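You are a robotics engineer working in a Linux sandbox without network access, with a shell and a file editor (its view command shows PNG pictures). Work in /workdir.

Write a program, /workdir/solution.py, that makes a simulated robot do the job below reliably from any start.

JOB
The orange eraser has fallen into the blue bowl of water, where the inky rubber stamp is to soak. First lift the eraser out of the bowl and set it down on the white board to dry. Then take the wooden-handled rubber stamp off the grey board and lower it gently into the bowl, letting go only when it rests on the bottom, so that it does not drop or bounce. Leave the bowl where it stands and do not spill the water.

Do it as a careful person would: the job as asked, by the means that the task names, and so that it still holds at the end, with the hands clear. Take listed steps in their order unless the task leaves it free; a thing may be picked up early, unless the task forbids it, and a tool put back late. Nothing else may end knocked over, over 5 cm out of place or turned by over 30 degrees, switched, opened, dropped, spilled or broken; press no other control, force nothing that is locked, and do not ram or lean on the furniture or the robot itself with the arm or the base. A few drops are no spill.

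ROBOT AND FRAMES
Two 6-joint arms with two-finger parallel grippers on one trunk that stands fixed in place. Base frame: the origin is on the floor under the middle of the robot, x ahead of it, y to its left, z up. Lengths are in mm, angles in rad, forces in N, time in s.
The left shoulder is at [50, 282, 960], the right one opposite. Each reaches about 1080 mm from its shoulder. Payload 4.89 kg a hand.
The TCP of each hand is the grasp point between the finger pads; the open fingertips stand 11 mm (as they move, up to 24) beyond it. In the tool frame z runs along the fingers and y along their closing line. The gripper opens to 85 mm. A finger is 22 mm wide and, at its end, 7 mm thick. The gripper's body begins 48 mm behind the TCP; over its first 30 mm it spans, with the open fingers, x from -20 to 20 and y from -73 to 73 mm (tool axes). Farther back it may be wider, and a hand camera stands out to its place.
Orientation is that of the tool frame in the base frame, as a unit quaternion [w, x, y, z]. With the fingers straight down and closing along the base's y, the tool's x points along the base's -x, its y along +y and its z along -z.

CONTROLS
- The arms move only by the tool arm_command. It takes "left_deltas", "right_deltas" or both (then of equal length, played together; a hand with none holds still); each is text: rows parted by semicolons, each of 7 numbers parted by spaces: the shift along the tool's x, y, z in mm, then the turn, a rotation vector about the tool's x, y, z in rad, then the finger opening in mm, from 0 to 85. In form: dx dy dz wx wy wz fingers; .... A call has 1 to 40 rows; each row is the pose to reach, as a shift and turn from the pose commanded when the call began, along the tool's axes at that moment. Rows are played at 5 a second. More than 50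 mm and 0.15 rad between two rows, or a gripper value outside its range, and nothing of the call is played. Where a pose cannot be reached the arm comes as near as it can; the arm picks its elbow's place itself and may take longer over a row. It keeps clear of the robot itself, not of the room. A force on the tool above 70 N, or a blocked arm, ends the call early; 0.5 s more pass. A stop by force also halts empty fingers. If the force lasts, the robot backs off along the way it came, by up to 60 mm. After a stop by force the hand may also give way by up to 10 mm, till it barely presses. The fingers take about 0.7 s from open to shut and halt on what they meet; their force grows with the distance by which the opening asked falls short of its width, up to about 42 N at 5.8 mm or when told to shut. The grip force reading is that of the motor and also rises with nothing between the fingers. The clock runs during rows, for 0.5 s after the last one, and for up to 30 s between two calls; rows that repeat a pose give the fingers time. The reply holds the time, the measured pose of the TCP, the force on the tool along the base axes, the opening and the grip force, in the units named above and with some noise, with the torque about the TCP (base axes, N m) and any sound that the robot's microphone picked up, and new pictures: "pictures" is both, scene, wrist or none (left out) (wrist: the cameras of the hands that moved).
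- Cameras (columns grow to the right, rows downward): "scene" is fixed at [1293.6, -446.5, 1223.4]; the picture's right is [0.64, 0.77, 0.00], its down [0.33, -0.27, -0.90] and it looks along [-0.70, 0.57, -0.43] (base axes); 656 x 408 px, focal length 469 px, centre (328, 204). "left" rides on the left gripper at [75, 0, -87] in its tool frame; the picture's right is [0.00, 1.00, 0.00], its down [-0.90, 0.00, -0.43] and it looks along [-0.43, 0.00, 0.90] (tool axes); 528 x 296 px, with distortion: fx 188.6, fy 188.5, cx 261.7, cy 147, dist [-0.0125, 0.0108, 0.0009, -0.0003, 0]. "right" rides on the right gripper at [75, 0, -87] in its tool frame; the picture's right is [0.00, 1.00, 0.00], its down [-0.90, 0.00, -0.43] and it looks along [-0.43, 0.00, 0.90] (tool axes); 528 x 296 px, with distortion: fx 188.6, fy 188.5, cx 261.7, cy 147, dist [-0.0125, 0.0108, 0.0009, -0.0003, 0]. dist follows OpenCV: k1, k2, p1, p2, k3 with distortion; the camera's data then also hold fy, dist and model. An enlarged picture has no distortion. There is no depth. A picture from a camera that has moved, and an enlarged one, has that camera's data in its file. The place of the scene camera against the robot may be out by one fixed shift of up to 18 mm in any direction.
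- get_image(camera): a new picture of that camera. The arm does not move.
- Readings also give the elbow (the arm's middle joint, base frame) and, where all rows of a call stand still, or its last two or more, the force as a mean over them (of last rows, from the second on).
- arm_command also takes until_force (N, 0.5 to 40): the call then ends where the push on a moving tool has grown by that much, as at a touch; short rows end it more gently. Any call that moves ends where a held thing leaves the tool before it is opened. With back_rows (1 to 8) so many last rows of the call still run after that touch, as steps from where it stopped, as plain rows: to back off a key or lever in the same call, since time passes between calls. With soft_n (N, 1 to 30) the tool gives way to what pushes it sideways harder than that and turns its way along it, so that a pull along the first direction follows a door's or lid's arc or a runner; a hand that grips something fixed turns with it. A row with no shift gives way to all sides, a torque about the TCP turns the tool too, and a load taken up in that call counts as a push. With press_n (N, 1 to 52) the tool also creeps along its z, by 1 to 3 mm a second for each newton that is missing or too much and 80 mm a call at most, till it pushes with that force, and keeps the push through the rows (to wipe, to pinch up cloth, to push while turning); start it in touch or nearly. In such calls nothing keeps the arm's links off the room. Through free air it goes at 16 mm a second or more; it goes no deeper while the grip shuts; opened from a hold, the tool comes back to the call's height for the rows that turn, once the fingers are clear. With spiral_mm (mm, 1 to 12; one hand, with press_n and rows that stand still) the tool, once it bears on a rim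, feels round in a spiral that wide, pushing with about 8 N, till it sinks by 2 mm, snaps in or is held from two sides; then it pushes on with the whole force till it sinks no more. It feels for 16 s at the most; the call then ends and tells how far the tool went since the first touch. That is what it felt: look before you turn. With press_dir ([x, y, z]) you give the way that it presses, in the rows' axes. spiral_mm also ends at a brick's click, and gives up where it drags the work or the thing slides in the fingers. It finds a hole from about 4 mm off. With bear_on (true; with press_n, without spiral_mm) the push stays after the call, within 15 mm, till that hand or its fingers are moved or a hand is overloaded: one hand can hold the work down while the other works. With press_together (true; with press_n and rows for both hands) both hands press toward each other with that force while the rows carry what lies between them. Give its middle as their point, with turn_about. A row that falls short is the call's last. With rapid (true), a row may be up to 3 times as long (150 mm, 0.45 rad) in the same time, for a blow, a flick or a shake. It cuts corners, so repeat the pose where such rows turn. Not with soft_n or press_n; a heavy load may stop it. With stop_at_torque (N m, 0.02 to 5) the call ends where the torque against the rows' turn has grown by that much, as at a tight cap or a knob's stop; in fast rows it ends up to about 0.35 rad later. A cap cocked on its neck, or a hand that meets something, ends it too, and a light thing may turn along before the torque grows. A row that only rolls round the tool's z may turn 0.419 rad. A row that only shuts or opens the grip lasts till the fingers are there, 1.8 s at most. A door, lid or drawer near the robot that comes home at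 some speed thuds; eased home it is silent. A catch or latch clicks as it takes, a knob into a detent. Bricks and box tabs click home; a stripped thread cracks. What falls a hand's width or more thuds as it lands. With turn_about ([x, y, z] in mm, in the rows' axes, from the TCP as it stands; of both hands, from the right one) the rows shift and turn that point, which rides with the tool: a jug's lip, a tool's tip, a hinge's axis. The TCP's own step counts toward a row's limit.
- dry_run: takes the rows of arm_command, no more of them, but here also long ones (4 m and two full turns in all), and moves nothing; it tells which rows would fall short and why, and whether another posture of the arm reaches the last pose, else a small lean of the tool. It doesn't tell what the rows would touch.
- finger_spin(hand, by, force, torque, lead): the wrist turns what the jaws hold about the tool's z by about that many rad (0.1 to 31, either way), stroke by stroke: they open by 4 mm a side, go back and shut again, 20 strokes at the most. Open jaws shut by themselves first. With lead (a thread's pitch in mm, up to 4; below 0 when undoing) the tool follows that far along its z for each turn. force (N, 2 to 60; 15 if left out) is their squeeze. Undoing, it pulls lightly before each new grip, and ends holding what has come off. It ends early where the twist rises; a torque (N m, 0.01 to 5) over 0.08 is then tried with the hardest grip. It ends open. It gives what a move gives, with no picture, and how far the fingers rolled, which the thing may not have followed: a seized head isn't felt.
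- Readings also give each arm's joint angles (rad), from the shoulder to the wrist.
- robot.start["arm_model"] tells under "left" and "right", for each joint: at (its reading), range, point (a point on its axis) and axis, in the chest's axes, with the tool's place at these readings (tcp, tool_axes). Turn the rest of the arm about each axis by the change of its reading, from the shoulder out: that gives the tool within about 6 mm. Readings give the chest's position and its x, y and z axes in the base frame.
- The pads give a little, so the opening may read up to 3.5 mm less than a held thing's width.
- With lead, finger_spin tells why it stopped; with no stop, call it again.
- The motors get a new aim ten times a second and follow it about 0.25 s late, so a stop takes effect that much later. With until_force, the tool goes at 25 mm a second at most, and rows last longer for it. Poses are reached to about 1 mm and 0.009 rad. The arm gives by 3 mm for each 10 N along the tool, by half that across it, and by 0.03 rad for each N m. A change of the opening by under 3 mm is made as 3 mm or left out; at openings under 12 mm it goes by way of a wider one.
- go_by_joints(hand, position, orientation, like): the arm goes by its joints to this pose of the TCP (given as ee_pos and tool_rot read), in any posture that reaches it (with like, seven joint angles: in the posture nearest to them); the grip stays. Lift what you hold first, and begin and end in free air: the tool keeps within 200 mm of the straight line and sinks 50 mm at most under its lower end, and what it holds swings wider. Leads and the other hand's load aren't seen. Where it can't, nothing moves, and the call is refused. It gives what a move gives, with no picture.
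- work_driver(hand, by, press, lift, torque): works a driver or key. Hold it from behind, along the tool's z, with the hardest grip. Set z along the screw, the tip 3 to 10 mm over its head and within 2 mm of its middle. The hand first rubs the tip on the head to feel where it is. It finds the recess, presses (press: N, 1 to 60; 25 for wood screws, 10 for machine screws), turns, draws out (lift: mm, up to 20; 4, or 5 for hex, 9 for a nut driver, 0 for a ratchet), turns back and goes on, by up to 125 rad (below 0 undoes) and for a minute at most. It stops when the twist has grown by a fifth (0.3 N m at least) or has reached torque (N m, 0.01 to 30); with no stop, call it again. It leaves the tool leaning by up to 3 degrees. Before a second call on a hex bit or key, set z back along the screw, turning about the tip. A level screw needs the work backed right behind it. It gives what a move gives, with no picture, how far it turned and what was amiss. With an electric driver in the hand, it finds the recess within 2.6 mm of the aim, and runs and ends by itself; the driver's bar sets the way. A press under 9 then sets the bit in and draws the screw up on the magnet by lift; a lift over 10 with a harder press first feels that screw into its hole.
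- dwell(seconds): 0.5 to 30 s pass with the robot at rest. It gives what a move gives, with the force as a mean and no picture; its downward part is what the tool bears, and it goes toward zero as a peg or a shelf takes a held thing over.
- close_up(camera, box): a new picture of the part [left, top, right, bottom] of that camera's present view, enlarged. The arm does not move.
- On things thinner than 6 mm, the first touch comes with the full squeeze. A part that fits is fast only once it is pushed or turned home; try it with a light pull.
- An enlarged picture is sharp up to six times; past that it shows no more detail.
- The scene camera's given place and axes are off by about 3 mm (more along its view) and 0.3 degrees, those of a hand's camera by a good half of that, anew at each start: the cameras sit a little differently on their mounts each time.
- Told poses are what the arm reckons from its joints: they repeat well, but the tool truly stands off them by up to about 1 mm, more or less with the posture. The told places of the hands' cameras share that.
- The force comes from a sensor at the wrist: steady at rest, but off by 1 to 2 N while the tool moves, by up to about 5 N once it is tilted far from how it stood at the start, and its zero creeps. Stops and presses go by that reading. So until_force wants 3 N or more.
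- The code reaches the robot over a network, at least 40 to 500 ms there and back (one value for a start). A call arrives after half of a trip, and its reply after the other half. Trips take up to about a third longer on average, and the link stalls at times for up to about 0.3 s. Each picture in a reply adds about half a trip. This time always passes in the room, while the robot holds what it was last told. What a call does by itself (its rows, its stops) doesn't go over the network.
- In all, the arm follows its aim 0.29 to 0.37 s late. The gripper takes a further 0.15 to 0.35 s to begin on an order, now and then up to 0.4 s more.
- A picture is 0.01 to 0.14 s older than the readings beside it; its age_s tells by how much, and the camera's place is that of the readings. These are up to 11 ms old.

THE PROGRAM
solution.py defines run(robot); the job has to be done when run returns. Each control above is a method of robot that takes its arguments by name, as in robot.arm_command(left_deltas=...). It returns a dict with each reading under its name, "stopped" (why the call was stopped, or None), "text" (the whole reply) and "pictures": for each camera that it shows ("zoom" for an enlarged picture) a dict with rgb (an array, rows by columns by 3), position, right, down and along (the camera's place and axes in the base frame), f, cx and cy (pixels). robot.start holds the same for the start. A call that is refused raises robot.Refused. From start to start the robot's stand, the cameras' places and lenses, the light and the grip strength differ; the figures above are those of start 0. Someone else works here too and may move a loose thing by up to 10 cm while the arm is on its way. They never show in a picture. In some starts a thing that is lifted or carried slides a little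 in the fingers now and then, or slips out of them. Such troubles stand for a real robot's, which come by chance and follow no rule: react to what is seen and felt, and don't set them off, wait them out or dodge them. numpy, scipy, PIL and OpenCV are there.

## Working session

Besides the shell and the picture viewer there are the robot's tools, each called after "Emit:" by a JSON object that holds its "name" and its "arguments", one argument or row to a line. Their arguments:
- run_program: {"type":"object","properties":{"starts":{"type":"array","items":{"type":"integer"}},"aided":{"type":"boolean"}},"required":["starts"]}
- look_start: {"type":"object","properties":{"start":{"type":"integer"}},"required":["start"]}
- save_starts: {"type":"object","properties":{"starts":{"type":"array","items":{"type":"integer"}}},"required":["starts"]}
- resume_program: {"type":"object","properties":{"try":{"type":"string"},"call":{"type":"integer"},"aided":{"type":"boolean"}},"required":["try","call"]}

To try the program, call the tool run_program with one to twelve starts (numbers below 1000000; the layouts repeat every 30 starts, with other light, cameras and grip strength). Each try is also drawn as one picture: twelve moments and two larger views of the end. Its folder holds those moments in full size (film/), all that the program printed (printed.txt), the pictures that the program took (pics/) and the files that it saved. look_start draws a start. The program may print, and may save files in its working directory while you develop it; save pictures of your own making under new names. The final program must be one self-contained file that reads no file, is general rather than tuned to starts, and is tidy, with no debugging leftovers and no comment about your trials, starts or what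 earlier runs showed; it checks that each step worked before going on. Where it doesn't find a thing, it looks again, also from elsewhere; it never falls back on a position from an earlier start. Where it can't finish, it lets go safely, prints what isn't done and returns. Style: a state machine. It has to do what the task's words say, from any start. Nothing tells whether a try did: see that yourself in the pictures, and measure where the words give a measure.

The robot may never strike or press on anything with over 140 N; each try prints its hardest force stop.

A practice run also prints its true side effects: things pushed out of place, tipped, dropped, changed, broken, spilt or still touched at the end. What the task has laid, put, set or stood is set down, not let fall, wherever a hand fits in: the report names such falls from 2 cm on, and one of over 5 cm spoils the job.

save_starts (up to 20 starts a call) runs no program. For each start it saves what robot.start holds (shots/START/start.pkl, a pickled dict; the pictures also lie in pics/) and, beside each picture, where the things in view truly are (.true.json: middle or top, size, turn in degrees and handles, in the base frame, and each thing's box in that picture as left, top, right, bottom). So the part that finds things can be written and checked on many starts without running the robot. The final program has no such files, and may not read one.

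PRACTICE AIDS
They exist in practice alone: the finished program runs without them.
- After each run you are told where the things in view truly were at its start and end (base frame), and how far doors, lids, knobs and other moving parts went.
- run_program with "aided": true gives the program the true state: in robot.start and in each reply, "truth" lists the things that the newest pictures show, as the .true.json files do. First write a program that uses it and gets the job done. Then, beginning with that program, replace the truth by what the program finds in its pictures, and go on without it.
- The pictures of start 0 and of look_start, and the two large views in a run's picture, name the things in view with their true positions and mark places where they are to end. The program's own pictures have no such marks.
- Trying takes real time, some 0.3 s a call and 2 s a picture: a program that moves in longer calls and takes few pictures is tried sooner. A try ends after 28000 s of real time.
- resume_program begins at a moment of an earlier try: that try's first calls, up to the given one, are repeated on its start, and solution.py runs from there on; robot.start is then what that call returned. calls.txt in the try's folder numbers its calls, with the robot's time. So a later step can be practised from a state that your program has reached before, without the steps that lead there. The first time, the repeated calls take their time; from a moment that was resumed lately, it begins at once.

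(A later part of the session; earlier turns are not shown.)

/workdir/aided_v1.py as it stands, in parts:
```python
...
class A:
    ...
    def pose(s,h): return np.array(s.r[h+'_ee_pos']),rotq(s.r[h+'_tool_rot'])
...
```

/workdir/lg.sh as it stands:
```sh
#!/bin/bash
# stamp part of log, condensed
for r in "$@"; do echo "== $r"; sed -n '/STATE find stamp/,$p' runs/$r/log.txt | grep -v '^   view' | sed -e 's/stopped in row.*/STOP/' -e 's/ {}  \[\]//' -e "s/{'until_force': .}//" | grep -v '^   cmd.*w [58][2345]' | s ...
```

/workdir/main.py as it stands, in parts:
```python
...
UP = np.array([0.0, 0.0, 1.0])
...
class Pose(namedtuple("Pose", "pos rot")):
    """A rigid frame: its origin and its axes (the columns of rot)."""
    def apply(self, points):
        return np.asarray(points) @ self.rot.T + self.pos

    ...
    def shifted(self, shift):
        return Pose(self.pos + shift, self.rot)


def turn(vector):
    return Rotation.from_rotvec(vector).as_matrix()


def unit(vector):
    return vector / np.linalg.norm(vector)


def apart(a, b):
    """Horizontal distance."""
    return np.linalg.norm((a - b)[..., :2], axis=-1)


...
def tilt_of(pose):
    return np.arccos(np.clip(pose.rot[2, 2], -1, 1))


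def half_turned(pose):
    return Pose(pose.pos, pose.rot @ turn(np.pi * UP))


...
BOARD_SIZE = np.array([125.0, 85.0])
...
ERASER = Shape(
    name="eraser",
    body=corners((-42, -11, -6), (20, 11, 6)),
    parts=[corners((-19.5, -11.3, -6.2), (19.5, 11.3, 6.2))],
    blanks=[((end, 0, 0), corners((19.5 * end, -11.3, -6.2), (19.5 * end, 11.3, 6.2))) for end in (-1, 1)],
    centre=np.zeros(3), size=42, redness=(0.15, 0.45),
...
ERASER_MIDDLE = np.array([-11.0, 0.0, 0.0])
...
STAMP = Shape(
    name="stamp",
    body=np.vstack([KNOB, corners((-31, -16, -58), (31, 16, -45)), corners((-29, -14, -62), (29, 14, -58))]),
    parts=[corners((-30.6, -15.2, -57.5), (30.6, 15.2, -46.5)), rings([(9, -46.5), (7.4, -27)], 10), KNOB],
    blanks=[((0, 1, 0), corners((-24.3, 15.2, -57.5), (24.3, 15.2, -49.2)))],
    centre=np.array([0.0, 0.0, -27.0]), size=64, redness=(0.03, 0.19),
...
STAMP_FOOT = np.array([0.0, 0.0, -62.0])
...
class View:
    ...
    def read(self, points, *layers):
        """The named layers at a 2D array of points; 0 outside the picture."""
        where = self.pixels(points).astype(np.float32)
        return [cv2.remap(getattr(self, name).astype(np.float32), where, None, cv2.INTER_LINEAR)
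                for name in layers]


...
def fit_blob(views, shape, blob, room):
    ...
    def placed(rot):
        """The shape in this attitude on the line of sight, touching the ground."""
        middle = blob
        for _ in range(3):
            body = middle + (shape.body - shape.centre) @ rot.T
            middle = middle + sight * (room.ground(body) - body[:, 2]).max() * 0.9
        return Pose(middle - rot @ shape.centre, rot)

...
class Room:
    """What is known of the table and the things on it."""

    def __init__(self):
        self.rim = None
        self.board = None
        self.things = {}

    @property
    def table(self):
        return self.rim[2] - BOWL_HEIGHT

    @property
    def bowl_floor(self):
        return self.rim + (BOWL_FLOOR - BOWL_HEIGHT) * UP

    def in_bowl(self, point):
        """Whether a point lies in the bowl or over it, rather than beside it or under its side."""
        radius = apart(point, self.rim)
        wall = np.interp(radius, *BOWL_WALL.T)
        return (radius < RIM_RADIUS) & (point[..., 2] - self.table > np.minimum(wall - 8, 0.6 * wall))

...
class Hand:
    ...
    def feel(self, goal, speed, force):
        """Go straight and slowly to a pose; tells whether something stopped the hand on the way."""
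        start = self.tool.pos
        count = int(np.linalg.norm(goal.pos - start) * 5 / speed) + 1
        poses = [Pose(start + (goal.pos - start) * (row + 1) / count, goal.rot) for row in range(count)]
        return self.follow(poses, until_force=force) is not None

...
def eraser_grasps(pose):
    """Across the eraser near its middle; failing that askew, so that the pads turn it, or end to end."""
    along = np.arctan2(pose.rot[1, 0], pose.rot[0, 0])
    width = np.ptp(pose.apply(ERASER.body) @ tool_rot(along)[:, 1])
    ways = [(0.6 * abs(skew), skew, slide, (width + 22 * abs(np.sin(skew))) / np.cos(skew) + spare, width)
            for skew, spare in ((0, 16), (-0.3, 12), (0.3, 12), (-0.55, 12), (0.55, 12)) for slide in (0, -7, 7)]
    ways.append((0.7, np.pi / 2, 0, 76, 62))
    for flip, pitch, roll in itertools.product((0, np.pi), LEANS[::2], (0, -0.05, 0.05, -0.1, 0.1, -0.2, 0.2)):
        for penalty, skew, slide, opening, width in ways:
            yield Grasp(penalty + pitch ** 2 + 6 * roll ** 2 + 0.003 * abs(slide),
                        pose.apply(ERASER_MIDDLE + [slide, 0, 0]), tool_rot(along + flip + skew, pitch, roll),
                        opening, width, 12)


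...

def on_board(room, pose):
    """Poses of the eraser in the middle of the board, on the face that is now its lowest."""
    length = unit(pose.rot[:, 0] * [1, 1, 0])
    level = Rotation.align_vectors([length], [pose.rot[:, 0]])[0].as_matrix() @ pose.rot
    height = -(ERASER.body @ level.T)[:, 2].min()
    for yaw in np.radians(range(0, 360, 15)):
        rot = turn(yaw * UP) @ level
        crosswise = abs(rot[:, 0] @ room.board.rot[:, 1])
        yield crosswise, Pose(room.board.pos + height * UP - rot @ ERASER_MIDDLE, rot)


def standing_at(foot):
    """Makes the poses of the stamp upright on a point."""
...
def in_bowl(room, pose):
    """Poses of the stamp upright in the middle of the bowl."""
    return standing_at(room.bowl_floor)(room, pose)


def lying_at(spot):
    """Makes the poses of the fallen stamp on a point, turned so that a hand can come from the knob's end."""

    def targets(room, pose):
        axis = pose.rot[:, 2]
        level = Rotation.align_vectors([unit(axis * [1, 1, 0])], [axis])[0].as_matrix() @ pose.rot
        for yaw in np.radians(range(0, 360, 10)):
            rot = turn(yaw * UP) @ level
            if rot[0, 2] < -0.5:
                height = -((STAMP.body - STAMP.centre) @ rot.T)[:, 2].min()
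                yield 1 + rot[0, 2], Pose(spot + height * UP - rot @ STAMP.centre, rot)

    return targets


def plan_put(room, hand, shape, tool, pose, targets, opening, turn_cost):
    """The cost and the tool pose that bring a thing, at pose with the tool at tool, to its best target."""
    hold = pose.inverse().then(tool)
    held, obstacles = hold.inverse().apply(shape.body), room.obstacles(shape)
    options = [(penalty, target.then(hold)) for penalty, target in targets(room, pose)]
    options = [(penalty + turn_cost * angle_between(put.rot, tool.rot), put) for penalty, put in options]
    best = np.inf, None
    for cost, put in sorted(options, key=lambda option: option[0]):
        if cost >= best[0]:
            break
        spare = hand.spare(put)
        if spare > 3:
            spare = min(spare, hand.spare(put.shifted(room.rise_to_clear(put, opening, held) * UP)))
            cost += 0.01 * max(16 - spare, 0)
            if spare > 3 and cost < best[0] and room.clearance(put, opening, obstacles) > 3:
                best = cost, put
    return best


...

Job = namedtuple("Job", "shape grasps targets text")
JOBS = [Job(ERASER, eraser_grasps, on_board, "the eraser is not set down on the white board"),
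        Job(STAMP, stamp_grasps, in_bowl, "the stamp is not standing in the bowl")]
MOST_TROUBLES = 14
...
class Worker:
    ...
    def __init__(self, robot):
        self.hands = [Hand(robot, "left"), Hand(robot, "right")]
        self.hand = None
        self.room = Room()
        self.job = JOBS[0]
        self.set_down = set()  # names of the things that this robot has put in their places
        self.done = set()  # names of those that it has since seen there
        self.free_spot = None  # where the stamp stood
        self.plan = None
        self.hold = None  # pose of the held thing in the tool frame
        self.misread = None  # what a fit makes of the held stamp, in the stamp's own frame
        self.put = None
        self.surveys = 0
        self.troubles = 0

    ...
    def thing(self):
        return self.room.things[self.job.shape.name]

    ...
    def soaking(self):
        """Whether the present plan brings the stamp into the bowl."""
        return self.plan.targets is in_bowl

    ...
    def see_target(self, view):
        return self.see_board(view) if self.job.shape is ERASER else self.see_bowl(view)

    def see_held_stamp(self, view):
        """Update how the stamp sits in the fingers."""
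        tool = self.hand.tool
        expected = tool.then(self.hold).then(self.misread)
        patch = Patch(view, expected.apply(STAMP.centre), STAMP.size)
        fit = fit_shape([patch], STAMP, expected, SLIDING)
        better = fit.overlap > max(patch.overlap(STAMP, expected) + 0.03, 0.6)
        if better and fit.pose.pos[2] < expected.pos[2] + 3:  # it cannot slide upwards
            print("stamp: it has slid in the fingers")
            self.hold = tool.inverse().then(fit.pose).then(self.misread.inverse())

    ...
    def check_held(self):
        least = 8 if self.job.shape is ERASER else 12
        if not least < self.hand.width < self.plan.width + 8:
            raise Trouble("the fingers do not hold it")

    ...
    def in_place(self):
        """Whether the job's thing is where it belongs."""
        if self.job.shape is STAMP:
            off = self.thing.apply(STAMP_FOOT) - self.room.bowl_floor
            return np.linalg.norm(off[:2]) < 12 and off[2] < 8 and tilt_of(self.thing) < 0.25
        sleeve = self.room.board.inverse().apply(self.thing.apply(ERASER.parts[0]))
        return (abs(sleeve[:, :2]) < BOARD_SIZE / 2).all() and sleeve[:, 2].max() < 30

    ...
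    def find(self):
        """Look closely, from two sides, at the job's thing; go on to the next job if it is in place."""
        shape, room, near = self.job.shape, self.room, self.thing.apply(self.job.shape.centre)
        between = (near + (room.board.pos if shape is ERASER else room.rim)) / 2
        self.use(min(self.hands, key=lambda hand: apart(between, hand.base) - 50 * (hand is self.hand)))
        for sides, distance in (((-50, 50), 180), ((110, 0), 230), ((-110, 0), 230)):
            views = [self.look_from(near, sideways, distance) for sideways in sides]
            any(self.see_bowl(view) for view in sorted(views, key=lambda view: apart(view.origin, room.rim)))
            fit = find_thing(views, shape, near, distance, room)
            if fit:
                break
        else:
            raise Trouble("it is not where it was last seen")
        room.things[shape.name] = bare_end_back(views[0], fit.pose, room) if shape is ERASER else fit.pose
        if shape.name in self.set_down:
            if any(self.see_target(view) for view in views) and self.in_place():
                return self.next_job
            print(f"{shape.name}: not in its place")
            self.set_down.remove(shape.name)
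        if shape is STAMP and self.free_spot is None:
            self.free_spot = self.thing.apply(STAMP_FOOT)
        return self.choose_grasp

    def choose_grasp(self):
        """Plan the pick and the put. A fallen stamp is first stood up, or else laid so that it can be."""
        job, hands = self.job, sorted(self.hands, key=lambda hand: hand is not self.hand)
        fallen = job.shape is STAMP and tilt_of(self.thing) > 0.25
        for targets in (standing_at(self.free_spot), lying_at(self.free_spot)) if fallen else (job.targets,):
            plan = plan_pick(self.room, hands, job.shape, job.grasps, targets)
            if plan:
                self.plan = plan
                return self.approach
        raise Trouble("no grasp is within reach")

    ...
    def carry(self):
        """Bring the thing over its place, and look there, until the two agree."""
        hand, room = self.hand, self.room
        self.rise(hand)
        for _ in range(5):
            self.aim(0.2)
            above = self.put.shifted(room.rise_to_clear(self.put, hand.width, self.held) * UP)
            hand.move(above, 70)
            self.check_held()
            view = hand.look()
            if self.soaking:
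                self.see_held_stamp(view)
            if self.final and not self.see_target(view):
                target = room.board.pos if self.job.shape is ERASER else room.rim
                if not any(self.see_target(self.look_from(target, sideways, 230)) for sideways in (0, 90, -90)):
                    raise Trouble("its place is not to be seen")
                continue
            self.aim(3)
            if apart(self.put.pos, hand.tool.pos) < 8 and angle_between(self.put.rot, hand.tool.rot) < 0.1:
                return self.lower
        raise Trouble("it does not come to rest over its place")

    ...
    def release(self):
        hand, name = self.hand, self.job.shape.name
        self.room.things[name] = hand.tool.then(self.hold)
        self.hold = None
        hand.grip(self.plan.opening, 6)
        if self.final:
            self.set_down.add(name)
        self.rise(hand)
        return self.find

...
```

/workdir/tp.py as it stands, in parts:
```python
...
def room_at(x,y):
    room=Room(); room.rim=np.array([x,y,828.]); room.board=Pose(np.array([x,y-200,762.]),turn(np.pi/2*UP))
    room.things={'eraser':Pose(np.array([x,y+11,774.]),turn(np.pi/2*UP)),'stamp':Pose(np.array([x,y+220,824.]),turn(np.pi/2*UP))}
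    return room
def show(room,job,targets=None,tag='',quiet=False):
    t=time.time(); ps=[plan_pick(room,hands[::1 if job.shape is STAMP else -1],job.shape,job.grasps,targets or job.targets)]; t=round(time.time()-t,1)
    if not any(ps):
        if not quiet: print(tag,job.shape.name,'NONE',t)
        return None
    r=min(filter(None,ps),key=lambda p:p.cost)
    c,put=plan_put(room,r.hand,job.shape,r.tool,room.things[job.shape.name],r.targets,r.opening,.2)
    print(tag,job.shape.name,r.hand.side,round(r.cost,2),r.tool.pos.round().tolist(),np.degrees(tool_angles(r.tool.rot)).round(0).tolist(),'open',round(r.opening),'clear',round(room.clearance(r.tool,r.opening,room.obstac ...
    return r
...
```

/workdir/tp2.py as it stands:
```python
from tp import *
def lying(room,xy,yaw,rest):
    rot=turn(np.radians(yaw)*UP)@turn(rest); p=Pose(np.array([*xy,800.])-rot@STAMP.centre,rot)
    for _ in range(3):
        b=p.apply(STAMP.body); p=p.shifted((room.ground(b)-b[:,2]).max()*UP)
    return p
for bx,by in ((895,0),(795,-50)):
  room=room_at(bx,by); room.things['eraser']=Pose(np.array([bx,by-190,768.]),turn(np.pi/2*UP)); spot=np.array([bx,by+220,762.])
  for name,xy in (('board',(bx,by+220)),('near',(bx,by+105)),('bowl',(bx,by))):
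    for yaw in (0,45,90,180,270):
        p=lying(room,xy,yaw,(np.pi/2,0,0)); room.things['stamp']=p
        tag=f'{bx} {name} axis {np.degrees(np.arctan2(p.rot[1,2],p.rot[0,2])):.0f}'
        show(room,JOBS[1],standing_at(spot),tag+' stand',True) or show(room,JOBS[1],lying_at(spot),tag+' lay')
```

Emit:
{"name": "run_program", "arguments": {
  "starts": [0,1,2,3,4,5],
  "aided": true
}}

```text
start 0: the program ran to its end; ended at 172 s after 83 calls; force stops 0; side effects: none; picture: runs/014_start0/film.png
truly, at the start (base frame, mm): white mount board top [845.0, -150.0, 762.0], turned -90.0 degrees; rubber stamp middle [845.0, 270.0, 801.0], turned -90.0 degrees; bowl of water middle [845.0, 50.0, 794.0], turned -90.0 degrees; grey mount board middle [845.0, 270.0, 761.0], turned -90.0 degrees
truly, at the end (base frame, mm): eraser middle [849.0, -153.0, 768.0], turned -91.0 degrees; white mount board top [845.0, -150.0, 762.0], turned -90.0 degrees; rubber stamp middle [847.0, 50.0, 807.0], turned -90.0 degrees; bowl of water middle [846.0, 50.0, 794.0], turned -90.0 degrees
truly, parts that move: tuck flap of the marker box turns from 0 (shut) to 90 (open) degrees: 94 at the start, 94 to 94 on the way, 94 at the end; lid of the marker box turns from 0 (shut) to 180 (open) degrees: 74 at the start, 74 to 74 on the way, 74 at the end; quilt page of the glue book turns from 0 (shut) to 180 (open) degrees: -0 at the start, -0 to -0 on the way, -0 at the end; second page of the glue book turns from 0 (shut) to 180 (open) degrees: -0 at the start, -0 to -0 on the way, -0 at the end; third page of the glue book turns from 0 (shut) to 180 (open) degrees: -0 at the start, -0 to -0 on the way, -0 at the end
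FAULT ('slip', 'eraser', 'lift', 0.9)
eraser, lift: injected slip
Done: the eraser lies on the white board and the stamp stands in the bowl.

start 1: the program ran to its end; ended at 254 s after 116 calls; force stops 0; side effects: eraser tipped; picture: runs/014_start1/film.png
truly, at the start (base frame, mm): white mount board top [795.0, -250.0, 762.0], turned -90.0 degrees; rubber stamp middle [795.0, 170.0, 801.0], turned -90.0 degrees; bowl of water middle [795.0, -50.0, 794.0], turned -90.0 degrees; white mount board middle [795.0, -250.0, 761.0], turned -90.0 degrees; grey mount board middle [795.0, 170.0, 761.0], turned -90.0 degrees
truly, at the end (base frame, mm): eraser middle [796.0, -251.0, 773.0], turned 90.0 degrees; white mount board top [795.0, -251.0, 762.0], turned -90.0 degrees; rubber stamp middle [796.0, -50.0, 807.0], turned -90.0 degrees; bowl of water middle [795.0, -50.0, 794.0], turned -90.0 degrees; blue paper tape middle [815.0, -400.0, 767.0], turned -90.0 degrees; white mount board middle [795.0, -251.0, 761.0], turned -90.0 degrees
truly, parts that move: tuck flap of the marker box turns from 0 (shut) to 90 (open) degrees: 94 at the start, 94 to 94 on the way, 94 at the end; lid of the marker box turns from 0 (shut) to 180 (open) degrees: 74 at the start, 74 to 74 on the way, 74 at the end; quilt page of the glue book turns from 0 (shut) to 180 (open) degrees: -0 at the start, -0 to -0 on the way, -0 at the end; second page of the glue book turns from 0 (shut) to 180 (open) degrees: -0 at the start, -0 to -0 on the way, -0 at the end; third page of the glue book turns from 0 (shut) to 180 (open) degrees: -0 at the start, -0 to -0 on the way, -0 at the end
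FAULT ('slip', 'eraser', 'carry', 0.45)
eraser, carry: injected slip
stamp: it has slid in the fingers
Done: the eraser lies on the white board and the stamp stands in the bowl.

start 2: the program ran to its end; ended at 169 s after 84 calls; force stops 0; side effects: none; picture: runs/014_start2/film.png
truly, at the start (base frame, mm): white mount board top [895.0, -200.0, 762.0], turned -90.0 degrees; rubber stamp middle [895.0, 220.0, 801.0], turned -90.0 degrees; bowl of water middle [895.0, 0.0, 794.0], turned -90.0 degrees
truly, at the end (base frame, mm): eraser middle [895.0, -202.0, 768.0], turned -90.0 degrees; white mount board top [895.0, -200.0, 762.0], turned -90.0 degrees; rubber stamp middle [895.0, 0.0, 807.0], turned -91.0 degrees; bowl of water middle [895.0, 0.0, 794.0], turned -90.0 degrees
truly, parts that move: tuck flap of the marker box turns from 0 (shut) to 90 (open) degrees: 94 at the start, 94 to 94 on the way, 94 at the end; lid of the marker box turns from 0 (shut) to 180 (open) degrees: 74 at the start, 74 to 74 on the way, 74 at the end; quilt page of the glue book turns from 0 (shut) to 180 (open) degrees: -0 at the start, -0 to -0 on the way, -0 at the end; second page of the glue book turns from 0 (shut) to 180 (open) degrees: -0 at the start, -0 to -0 on the way, -0 at the end; third page of the glue book turns from 0 (shut) to 180 (open) degrees: -0 at the start, -0 to -0 on the way, -0 at the end
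FAULT ('slip', 'stamp', 'carry', 0.3)
stamp, carry: injected slip
Done: the eraser lies on the white board and the stamp stands in the bowl.

start 3: the program ran to its end; ended at 545 s after 204 calls; force stops 0; side effects: none; picture: runs/014_start3/film.png
truly, at the start (base frame, mm): white mount board top [845.0, -200.0, 762.0], turned -90.0 degrees; rubber stamp middle [845.0, 220.0, 801.0], turned -90.0 degrees; bowl of water middle [845.0, 0.0, 794.0], turned -90.0 degrees
truly, at the end (base frame, mm): eraser middle [849.0, -201.0, 768.0], turned -90.0 degrees; white mount board top [846.0, -200.0, 762.0], turned -90.0 degrees; rubber stamp middle [838.0, 218.0, 784.0], turned 16.0 degrees; bowl of water middle [845.0, 0.0, 794.0], turned -90.0 degrees
truly, parts that move: tuck flap of the marker box turns from 0 (shut) to 90 (open) degrees: 94 at the start, 94 to 94 on the way, 94 at the end; lid of the marker box turns from 0 (shut) to 180 (open) degrees: 74 at the start, 74 to 74 on the way, 74 at the end; quilt page of the glue book turns from 0 (shut) to 180 (open) degrees: -0 at the start, -0 to -0 on the way, -0 at the end; second page of the glue book turns from 0 (shut) to 180 (open) degrees: -0 at the start, -0 to -0 on the way, -0 at the end; third page of the glue book turns from 0 (shut) to 180 (open) degrees: -0 at the start, -0 to -0 on the way, -0 at the end
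FAULT ('slip', 'stamp', 'carry', 0.95)
stamp, carry: injected slip
stamp, lower: it met no ground
stamp, lower: it met no ground
stamp, lower: it met no ground
stamp, lower: it met no ground
stamp, lower: it met no ground
stamp, lower: it met no ground
stamp, lower: it met no ground
stamp, lower: it met no ground
stamp, lower: it met no ground
stamp, lower: it met no ground
stamp, lower: it met no ground
stamp, lower: it met no ground
stamp, lower: it met no ground
stamp, lower: it met no ground
Not done: the stamp is not standing in the bowl.

start 4: the program ran to its end; ended at 165 s after 72 calls; force stops 0; side effects: none; picture: runs/014_start4/film.png
truly, at the start (base frame, mm): white mount board top [845.0, -250.0, 762.0], turned -90.0 degrees; rubber stamp middle [845.0, 170.0, 801.0], turned -90.0 degrees; bowl of water middle [845.0, -50.0, 794.0], turned -90.0 degrees; white mount board middle [845.0, -250.0, 761.0], turned -90.0 degrees; grey mount board middle [845.0, 170.0, 761.0], turned -90.0 degrees; blue paper tape middle [865.0, -400.0, 767.0], turned -90.0 degrees
truly, at the end (base frame, mm): eraser middle [847.0, -254.0, 768.0], turned -90.0 degrees; white mount board top [845.0, -250.0, 762.0], turned -90.0 degrees; rubber stamp middle [845.0, -50.0, 807.0], turned -89.0 degrees; bowl of water middle [845.0, -50.0, 794.0], turned -90.0 degrees
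truly, parts that move: tuck flap of the marker box turns from 0 (shut) to 90 (open) degrees: 94 at the start, 94 to 94 on the way, 94 at the end; lid of the marker box turns from 0 (shut) to 180 (open) degrees: 74 at the start, 74 to 74 on the way, 74 at the end; quilt page of the glue book turns from 0 (shut) to 180 (open) degrees: -0 at the start, -0 to -0 on the way, -0 at the end; second page of the glue book turns from 0 (shut) to 180 (open) degrees: -0 at the start, -0 to -0 on the way, -0 at the end; third page of the glue book turns from 0 (shut) to 180 (open) degrees: -0 at the start, -0 to -0 on the way, -0 at the end
FAULT ('slide', 'stamp', [0, 0, 9], 0)
stamp: it has slid in the fingers
Done: the eraser lies on the white board and the stamp stands in the bowl.

start 5: the program ran to its end; ended at 189 s after 83 calls; force stops 0; side effects: none; picture: runs/014_start5/film.png
truly, at the start (base frame, mm): white mount board top [845.0, -150.0, 762.0], turned -90.0 degrees; rubber stamp middle [845.0, 270.0, 801.0], turned -90.0 degrees; bowl of water middle [845.0, 50.0, 794.0], turned -90.0 degrees; grey mount board middle [845.0, 270.0, 761.0], turned -90.0 degrees
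truly, at the end (base frame, mm): eraser middle [849.0, -152.0, 768.0], turned -90.0 degrees; white mount board top [846.0, -150.0, 762.0], turned -90.0 degrees; rubber stamp middle [845.0, 50.0, 807.0], turned -51.0 degrees; bowl of water middle [845.0, 50.0, 794.0], turned -90.0 degrees
truly, parts that move: tuck flap of the marker box turns from 0 (shut) to 90 (open) degrees: 94 at the start, 94 to 94 on the way, 94 at the end; lid of the marker box turns from 0 (shut) to 180 (open) degrees: 74 at the start, 74 to 74 on the way, 74 at the end; quilt page of the glue book turns from 0 (shut) to 180 (open) degrees: -0 at the start, -0 to -0 on the way, -0 at the end; second page of the glue book turns from 0 (shut) to 180 (open) degrees: -0 at the start, -0 to -0 on the way, -0 at the end; third page of the glue book turns from 0 (shut) to 180 (open) degrees: -0 at the start, -0 to -0 on the way, -0 at the end
FAULT ('stamp', -60, -70, 40)
stamp, approach: it has moved
Done: the eraser lies on the white board and the stamp stands in the bowl.
```

```bash
cd /workdir && sed -n '/FAULT/,$p' runs/014_start3/log.txt | grep -v '^   view' | sed -e 's/stopped in row.*/STOP/' -e 's/ {}  \[\]//' -e "s/{'until_force': .}//" | cut -c1-150 | sed -n '5,95p' | grep -v -e 'cmd.*w [45][0-9]' -e support; grep -e held -e 'STATE centre' -e 'cmd.*STOP' <(./lg.sh 014_start1 014_start4)
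```

```text
TROUBLE injected slip
STATE recover stamp
STATE find stamp
   cmd 118.0 left 6 [869.6, 56.1, 957.0] [-19.0, 6.0, 0.0] F [-0.4, 0.0, -0.1] w 0.0
      TRUE rubber stamp ([843.0, -36.0, 815.0], -98.0, 53)
   cmd 120.4 left 5 [829.3, -35.9, 956.7] [-19.0, 9.0, 0.0] F [-0.4, 0.5, 0.1] w 0.0
   bowl [846.08, 1.5, 827.98] 0.0
     blob stamp [841.2, -52.8, 826.7] [-83.4, 53.4, 15.5] 0.87 red 0.1 0.7
   thing stamp [841.2, -52.8, 826.7] [-83.4, 53.4, 15.5] 0.84 0.7
STATE choose_grasp stamp
   plan None 0.9
   plan ('left', 2.51, [847.0, -26.5, 820.3], [-102.0, 17.0, 0.0], 40, 'lying_at') 0.5
STATE approach stamp
   refit stamp 5.0 [840.4, -52.3, 826.8] [97.1, -53.4, -15.1] 0.85 from [841.2, -52.8, 826.7] [-83.4, 53.4, 15.5]
STATE grasp stamp
   cmd 137.4 left 4 [847.1, -27.1, 821.1] [-103.0, 17.0, -0.0] F [-1.5, 0.8, 1.5] w 20.5
   cmd 139.0 left 1 [847.0, -27.0, 821.1] [-103.0, 17.0, -0.0] F [-2.0, 1.4, 1.5] w 20.5
STATE lift stamp
   cmd 142.6 left 13 [847.2, -26.6, 899.0] [-103.0, 17.0, -0.0] F [-1.1, 1.1, 0.0] w 20.0
STATE carry stamp
   cmd 147.7 left 21 [844.0, 219.6, 889.1] [-162.0, -18.0, -1.0] F [0.2, -0.9, -1.1] w 20.0
      TRUE rubber stamp ([841.0, 218.0, 879.0], -108.0, 89)
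STATE lower stamp
   cmd 149.6 left 2 [845.3, 218.5, 889.2] [-162.0, -18.0, -1.0] F [0.4, -0.4, -0.7] w 20.0
   cmd 153.6 left 15 [845.4, 218.9, 829.8] [-162.0, -18.0, -1.0] F [0.1, -0.5, -1.0] w 20.0   []
   cmd 161.7 left 39 [844.7, 218.5, 803.5] [-162.0, -18.0, -1.0] F [0.3, -0.3, -0.1] w 20.0  STOP
   cmd 163.0 left 2 [844.7, 218.4, 803.5] [-162.0, -18.0, -1.0] F [-0.1, 0.0, 1.6] w 20.0
STATE release stamp
STATE find stamp
      TRUE rubber stamp ([840.0, 219.0, 784.0], 16.0, 108)
   bowl [845.98, 1.77, 827.62] 0.0
     blob stamp [820.7, 214.2, 776.5] [15.5, 70.0, 179.8] 0.86 red 0.11 0.7
   thing stamp [820.7, 214.2, 776.5] [15.5, 70.0, 179.8] 0.86 0.8
STATE choose_grasp stamp
   plan None 1.8
   plan ('left', 1.914, [811.7, 211.6, 788.9], [16.0, 37.0, 0.0], 53, 'lying_at') 0.0
STATE approach stamp
   refit stamp 5.0 [820.2, 214.6, 776.3] [15.5, 70.1, 180.0] 0.87 from [820.7, 214.2, 776.5] [15.5, 70.0, 179.8]
STATE grasp stamp
   cmd 197.9 left 4 [811.9, 211.5, 788.7] [15.0, 37.0, 0.0] F [-0.2, -1.0, -1.0] w 31.3
   cmd 199.5 left 1 [811.9, 211.5, 788.8] [15.0, 37.0, 0.0] F [-0.1, -1.0, -1.0] w 31.3
STATE lift stamp
   cmd 203.1 left 13 [811.9, 211.8, 871.8] [15.0, 37.0, 0.0] F [-0.1, -0.6, -2.0] w 31.3
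STATE carry stamp
   cmd 205.7 left 8 [815.6, 216.7, 890.6] [6.0, 18.0, -0.0] F [-0.1, -0.1, -1.5] w 31.3
      TRUE rubber stamp ([842.0, 219.0, 876.0], -158.0, 89)
STATE lower stamp
   cmd 207.5 left 2 [816.3, 217.8, 890.2] [6.0, 17.0, -0.0] F [-0.3, -0.3, -1.3] w 31.3
   cmd 211.5 left 15 [815.5, 217.4, 831.6] [6.0, 17.0, -0.0] F [-0.2, -0.2, -0.9] w 31.3   []
   cmd 219.1 left 39 [816.0, 217.3, 807.9] [6.0, 18.0, 0.0] F [-0.6, -0.3, -0.7] w 31.3  STOP
   cmd 220.5 left 2 [816.1, 217.3, 807.6] [6.0, 18.0, 0.0] F [-0.6, -0.4, 0.7] w 31.3
   cmd 223.7 left 14 [815.9, 217.2, 806.0] [6.0, 17.0, 0.0] F [-0.5, -0.4, -0.8] w 31.3  STOP
   cmd 225.1 left 2 [816.6, 217.5, 805.8] [6.0, 17.0, 0.0] F [-0.6, 0.5, 0.5] w 31.3
   cmd 230.0 left 13 [816.4, 217.4, 794.1] [6.0, 18.0, -0.0] F [-0.4, -0.4, 1.2] w 31.3   []
TROUBLE it met no ground
STATE recover stamp
STATE carry stamp
   cmd 234.8 left 12 [816.2, 217.5, 890.0] [6.0, 17.0, -0.0] F [-0.4, 0.1, -1.2] w 31.3
   cmd 236.2 left 2 [816.2, 217.2, 891.0] [6.0, 18.0, -0.0] F [-0.2, 0.2, -1.6] w 31.3
      TRUE rubber stamp ([841.0, 219.0, 883.0], 5.0, 106)
STATE lower stamp
   cmd 238.0 left 2 [816.2, 217.3, 890.8] [6.0, 17.0, -0.0] F [-0.3, 0.3, -1.4] w 31.3
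   cmd 242.0 left 15 [816.4, 217.2, 830.7] [6.0, 18.0, -0.0] F [-0.2, -0.1, -1.0] w 31.3   []
   cmd 252.0 left 38 [816.1, 217.1, 793.9] [6.0, 18.0, -0.0] F [-0.4, -0.2, -0.6] w 31.3   []
TROUBLE it met no ground
STATE recover stamp
STATE carry stamp
   cmd 256.7 left 12 [816.6, 217.1, 890.6] [6.0, 18.0, -0.0] F [-0.3, -0.1, -1.2] w 31.3
   cmd 258.1 left 2 [816.4, 218.4, 890.3] [5.0, 17.0, -0.0] F [-0.6, -0.6, -1.1] w 31.3
      TRUE rubber stamp ([841.0, 220.0, 882.0], 4.0, 105)
STATE lower stamp
   cmd 259.9 left 2 [815.5, 216.8, 890.4] [5.0, 18.0, -0.0] F [-0.1, 0.2, -1.2] w 31.3
   held [791.1, -49.3, 912.9] [89.1, 0.6, 0.0] in tool [1.2, -0.7, -1.3]
   held [791.3, -49.8, 860.4] [89.5, -0.1, -0.6] in tool [1.2, -0.8, -2.9]
   cmd 173.8 left 35 [794.1, -49.7, 833.8] [-10.0, -1.0, -0.0] F [0.2, 0.2, 0.5] w 30.7  STOP
STATE centre stamp
   cmd 183.7 left 19 [791.2, -49.5, 833.9] [-10.0, -1.0, -0.0] F [0.1, 0.3, 1.1] w 30.7  STOP
   cmd 193.7 left 20 [797.0, -49.7, 835.3] [-10.0, -1.0, -1.0] F [-0.4, 0.3, 0.4] w 30.7  STOP
   cmd 203.7 left 20 [793.4, -48.0, 835.3] [-10.0, -1.0, -1.0] F [-0.3, -0.1, 0.7] w 30.7  STOP
   cmd 213.5 left 20 [794.1, -51.1, 835.5] [-10.0, -1.0, -0.0] F [-0.6, 0.8, 1.2] w 30.7  STOP
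   cmd 223.6 left 19 [793.8, -49.6, 834.2] [-10.0, -1.0, -0.0] F [0.4, 0.0, 0.8] w 30.7  STOP
   held [844.2, -49.7, 899.8] [90.9, -0.0, 0.7] in tool [0.5, -0.9, 7.2]
   held [845.1, -50.5, 856.9] [91.0, -0.2, -0.3] in tool [0.5, -0.9, 7.2]
   cmd 135.2 left 34 [844.0, -49.9, 839.9] [-20.0, 6.0, 0.0] F [0.8, 0.1, 0.1] w 31.2  STOP
STATE centre stamp
```

```bash
cd /workdir && python3 - <<'E'
s=open('main.py').read()
def rep(a,b):
    global s
    assert s.count(a)==1,(s.count(a),a)
    s=s.replace(a,b)
def between(a,b,new):
    global s
    i=s.index(a); j=s.index(b,i); s=s[:i]+new+s[j:]
rep('''def half_turned(pose):''','''def turn_onto(axis, goal):
    """The shortest turn, as a rotation vector, that takes one direction to another."""
    across = np.cross(axis, goal)
    return across * np.arctan2(np.linalg.norm(across), axis @ goal) / (np.linalg.norm(across) + 1e-9)


def half_turned(pose):''')
between("def on_board(room, pose):","def plan_put(",'''def placings(shape, rot, middle, spot):
    """Poses of a thing in one attitude at every yaw, touching the level of spot with middle over it."""
    for yaw in np.radians(range(0, 360, 10)):
        turned = turn(yaw * UP) @ rot
        height = -((shape.body - middle) @ turned.T)[:, 2].min()
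        yield Pose(spot + height * UP - turned @ middle, turned)


def eraser_along_board(room, pose, ups):
    for up in ups:
        for target in placings(ERASER, turn(turn_onto(up, UP)) @ pose.rot, ERASER_MIDDLE, room.board.pos):
            yield abs(target.rot[:, 0] @ room.board.rot[:, 1]), target


# Each of the following gives, with a cost, the poses into which a thing that is now at pose may be put.

def flat_on_board(room, pose):
    return eraser_along_board(room, pose, [up for up in (pose.rot[:, 2], -pose.rot[:, 2]) if up[2] > -0.5])


def edgewise_on_board(room, pose):
    return eraser_along_board(room, pose, [pose.rot[:, 1] * np.sign(pose.rot[2, 1])])


def upright_in_bowl(room, pose):
    upright = turn(turn_onto(pose.rot[:, 2], UP)) @ pose.rot
    return ((0.0, target) for target in placings(STAMP, upright, STAMP_FOOT, room.bowl_floor))


def upright_on_table(room, pose):
    """Also leaning by no more than lets the stamp settle on its foot."""
    righting = turn_onto(pose.rot[:, 2], UP)
    for lean in (0, 0.25, 0.5) if abs(pose.rot[2, 0]) > 0.8 else (0, 0.25):
        rot = turn(righting - lean * unit(righting)) @ pose.rot
        for target in placings(STAMP, rot, STAMP_FOOT, room.free_spot):
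            yield 3 * lean ** 2, target


def lying_on_table(room, pose):
    """With the knob towards the robot, so that a hand can come from that end."""
    axis = pose.rot[:, 2]
    rot = pose.rot if axis[2] < 0 else turn(turn_onto(axis, axis * [1, 1, 0])) @ pose.rot
    return ((1 + target.rot[0, 2], target) for target in placings(STAMP, rot, STAMP.centre, room.free_spot)
            if target.rot[0, 2] < -0.5)


def eraser_goals(pose):
    """Where to take the eraser, by preference. On its edge, it may have to be laid flat in a second go."""
    return [flat_on_board] + [edgewise_on_board] * int(abs(pose.rot[2, 2]) < 0.7)


def stamp_goals(pose):
    """Where to take the stamp, by preference. A fallen one is first stood up, or laid so that it can be."""
    return [upright_in_bowl] if tilt_of(pose) < 0.25 else [upright_on_table, lying_on_table]


''')
rep('''Job = namedtuple("Job", "shape grasps targets text")
JOBS = [Job(ERASER, eraser_grasps, on_board, "the eraser is not set down on the white board"),
        Job(STAMP, stamp_grasps, in_bowl,''','''Job = namedtuple("Job", "shape grasps goals text")
JOBS = [Job(ERASER, eraser_grasps, eraser_goals, "the eraser is not set down on the white board"),
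        Job(STAMP, stamp_grasps, stamp_goals,''')
between('''    @property
    def final(self):''','''    @property
    def soaking''','')
rep("self.plan.targets is in_bowl","self.plan.targets is upright_in_bowl")
rep('''        """Plan the pick and the put. A fallen stamp is first stood up, or else laid so that it can be."""
''','''        """Plan the pick together with the put."""
''')
rep('''        fallen = job.shape is STAMP and tilt_of(self.thing) > 0.25
        for targets in (standing_at(self.free_spot), lying_at(self.free_spot)) if fallen else (job.targets,):
''','''        for targets in job.goals(self.thing):
''')
rep('''        self.free_spot = None  # where the stamp stood
''','')
rep('''        self.things = {}
''','''        self.things = {}
        self.free_spot = None  # where the stamp stood
''')
rep('''        if shape is STAMP and self.free_spot is None:
            self.free_spot = self.thing.apply(STAMP_FOOT)
''','''        if shape is STAMP and not room.in_bowl(self.thing.pos) and tilt_of(self.thing) < 0.25:
            if room.free_spot is None or apart(room.free_spot, room.rim) < 160:
                room.free_spot = self.thing.apply(STAMP_FOOT)
''')
rep("if self.final and not self.see_target(view):","if (self.soaking or self.job.shape is ERASER) and not self.see_target(view):")
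rep('''        if self.final:
            self.set_down.add(name)''','''        if self.soaking or self.job.shape is ERASER:
            self.set_down.add(name)''')
rep("return (abs(sleeve[:, :2]) < BOARD_SIZE / 2).all() and sleeve[:, 2].max() < 30","return (abs(sleeve[:, :2]) < BOARD_SIZE / 2).all() and abs(self.thing.rot[2, 2]) > 0.9")
rep("+ 0.03, 0.6)","+ 0.05, 0.6)")
rep('''        for _ in range(3):
            touched = hand.feel(goal.shifted(-14 * UP), 5, 3)''','''        for _ in range(8):
            touched = hand.feel(goal.shifted((-14 if self.soaking else -35) * UP), 5, 3)''')
rep('''    ways = [(0.6 * abs(skew), skew, slide, (width + 22 * abs(np.sin(skew))) / np.cos(skew) + spare, width)''','''    ways = [(0.6 * abs(skew), skew, slide, (max(width, 20) + 22 * abs(np.sin(skew))) / np.cos(skew) + spare, width)''')
rep("self.hand.width < self.plan.width + 8:","self.hand.width < max(self.plan.width, 20) + 8:")
open('main.py','w').write(s)
t=open('tp.py').read()
t=t.replace("targets or job.targets","targets or job.goals(room.things[job.shape.name])[0]").replace("    return room","    room.free_spot=np.array([x,y+220,762.])\n    return room")
open('tp.py','w').write(t)
t=open('tp2.py').read()
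t=t.replace("standing_at(spot)","upright_on_table").replace("lying_at(spot)","lying_on_table").replace("(np.pi/2,0,0))","rest)").replace("for name,xy in (('board',(bx,by+220)),('near',(bx,by+105)),('bowl',(bx,by))):","for name,xy,rest in (('side',(bx,by+220),(np.pi/2,0,0)),('end',(bx,by+220),(0,1.9,0))):").replace("(0,45,90,180,270)","(0,90,180,270)")
t+='''
  for xy in ((bx,by-190),(bx,by+11)):
    room=room_at(bx,by); room.things['eraser']=Pose(np.array([*xy,773.+6*(xy[1]>by)]),turn(np.pi/2*UP)@turn([np.pi/2,0,0]))
    show(room,JOBS[0],flat_on_board,'flat',True) or show(room,JOBS[0],edgewise_on_board,'edge')
'''
open('tp2.py','w').write(t)
E
python3 tp2.py | cut -c1-130
```

```text
895 side axis -90 stand stamp left 1.83 [895.0, 188.0, 789.0] [-90.0, -26.0, 0.0] open 53 clear 43.9 put [-90.0, 50.0, -0.0] 0.1
895 side axis -0 lay stamp left 2.52 [922.0, 220.0, 788.0] [-0.0, -3.0, -0.0] open 53 clear 69.5 put [-160.0, -3.0, 0.0] 0.3
895 side axis 90 stand stamp left 1.57 [895.0, 256.0, 790.0] [-90.0, 37.0, 0.0] open 53 clear 11.0 put [-100.0, -53.0, 0.0] 0.2
895 side axis 180 stand stamp left 1.61 [859.0, 220.0, 790.0] [-0.0, 37.0, -0.0] open 53 clear 11.0 put [80.0, -53.0, 0.0] 0.1
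895 end axis 0 lay stamp left 2.72 [895.0, 220.0, 797.0] [0.0, -9.0, 0.0] open 40 clear 76.3 put [-160.0, -9.0, 0.0] 0.2
895 end axis 90 stand stamp left 2.3 [895.0, 258.0, 788.0] [90.0, -49.0, 0.0] open 53 clear 34.2 put [80.0, 46.0, -0.0] 1.7
895 end axis 180 stand stamp left 2.64 [859.0, 220.0, 789.0] [-0.0, 40.0, 0.0] open 53 clear 3.8 put [80.0, -54.0, -0.0] 1.6
895 end axis -90 stand stamp left 3.03 [895.0, 188.0, 790.0] [-90.0, -26.0, 0.0] open 53 clear 44.7 put [-90.0, 54.0, 0.0] 2.1
flat eraser right 1.98 [890.0, -201.0, 781.0] [-0.0, 34.0, 0.0] open 76 clear 8.7 put [160.0, -56.0, 0.0] 25.7
edge eraser right 0.18 [894.0, 4.0, 795.0] [90.0, 11.0, -3.0] open 36 clear 6.3 put [90.0, 11.0, -3.0] 0.2
795 side axis -90 stand stamp left 1.55 [795.0, 133.0, 789.0] [-90.0, -43.0, 0.0] open 53 clear 11.4 put [-90.0, 47.0, -0.0] 0.2
795 side axis -0 stand stamp left 1.89 [826.0, 170.0, 790.0] [-0.0, -20.0, 0.0] open 53 clear 62.5 put [-0.0, 56.0, -0.0] 0.1
795 side axis 90 stand stamp left 1.57 [795.0, 206.0, 790.0] [-90.0, 37.0, 0.0] open 53 clear 11.0 put [-90.0, -53.0, 0.0] 0.2
795 side axis 180 stand stamp left 1.58 [759.0, 170.0, 790.0] [-0.0, 37.0, -0.0] open 53 clear 11.0 put [60.0, -53.0, -0.0] 0.3
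795 end axis 0 lay stamp left 2.72 [795.0, 170.0, 797.0] [0.0, -9.0, 0.0] open 40 clear 76.3 put [-170.0, -9.0, 0.0] 0.6
795 end axis 90 stand stamp left 2.3 [795.0, 208.0, 788.0] [90.0, -49.0, 0.0] open 53 clear 34.2 put [90.0, 46.0, -0.0] 2.3
795 end axis 180 stand stamp right 2.55 [758.0, 170.0, 789.0] [180.0, -46.0, 0.0] open 53 clear 39.2 put [110.0, 49.0, 0.0] 3.2
795 end axis -90 stand stamp left 2.3 [795.0, 133.0, 789.0] [-90.0, -43.0, 0.0] open 53 clear 11.7 put [-90.0, 52.0, 0.0] 2.5
flat eraser left 1.8 [790.0, -251.0, 781.0] [-0.0, 34.0, 0.0] open 76 clear 8.7 put [180.0, -56.0, -0.0] 41.2
edge eraser right 0.03 [795.0, -50.0, 791.0] [90.0, -0.0, 0.0] open 36 clear 11.3 put [90.0, -0.0, 0.0] 0.1
```

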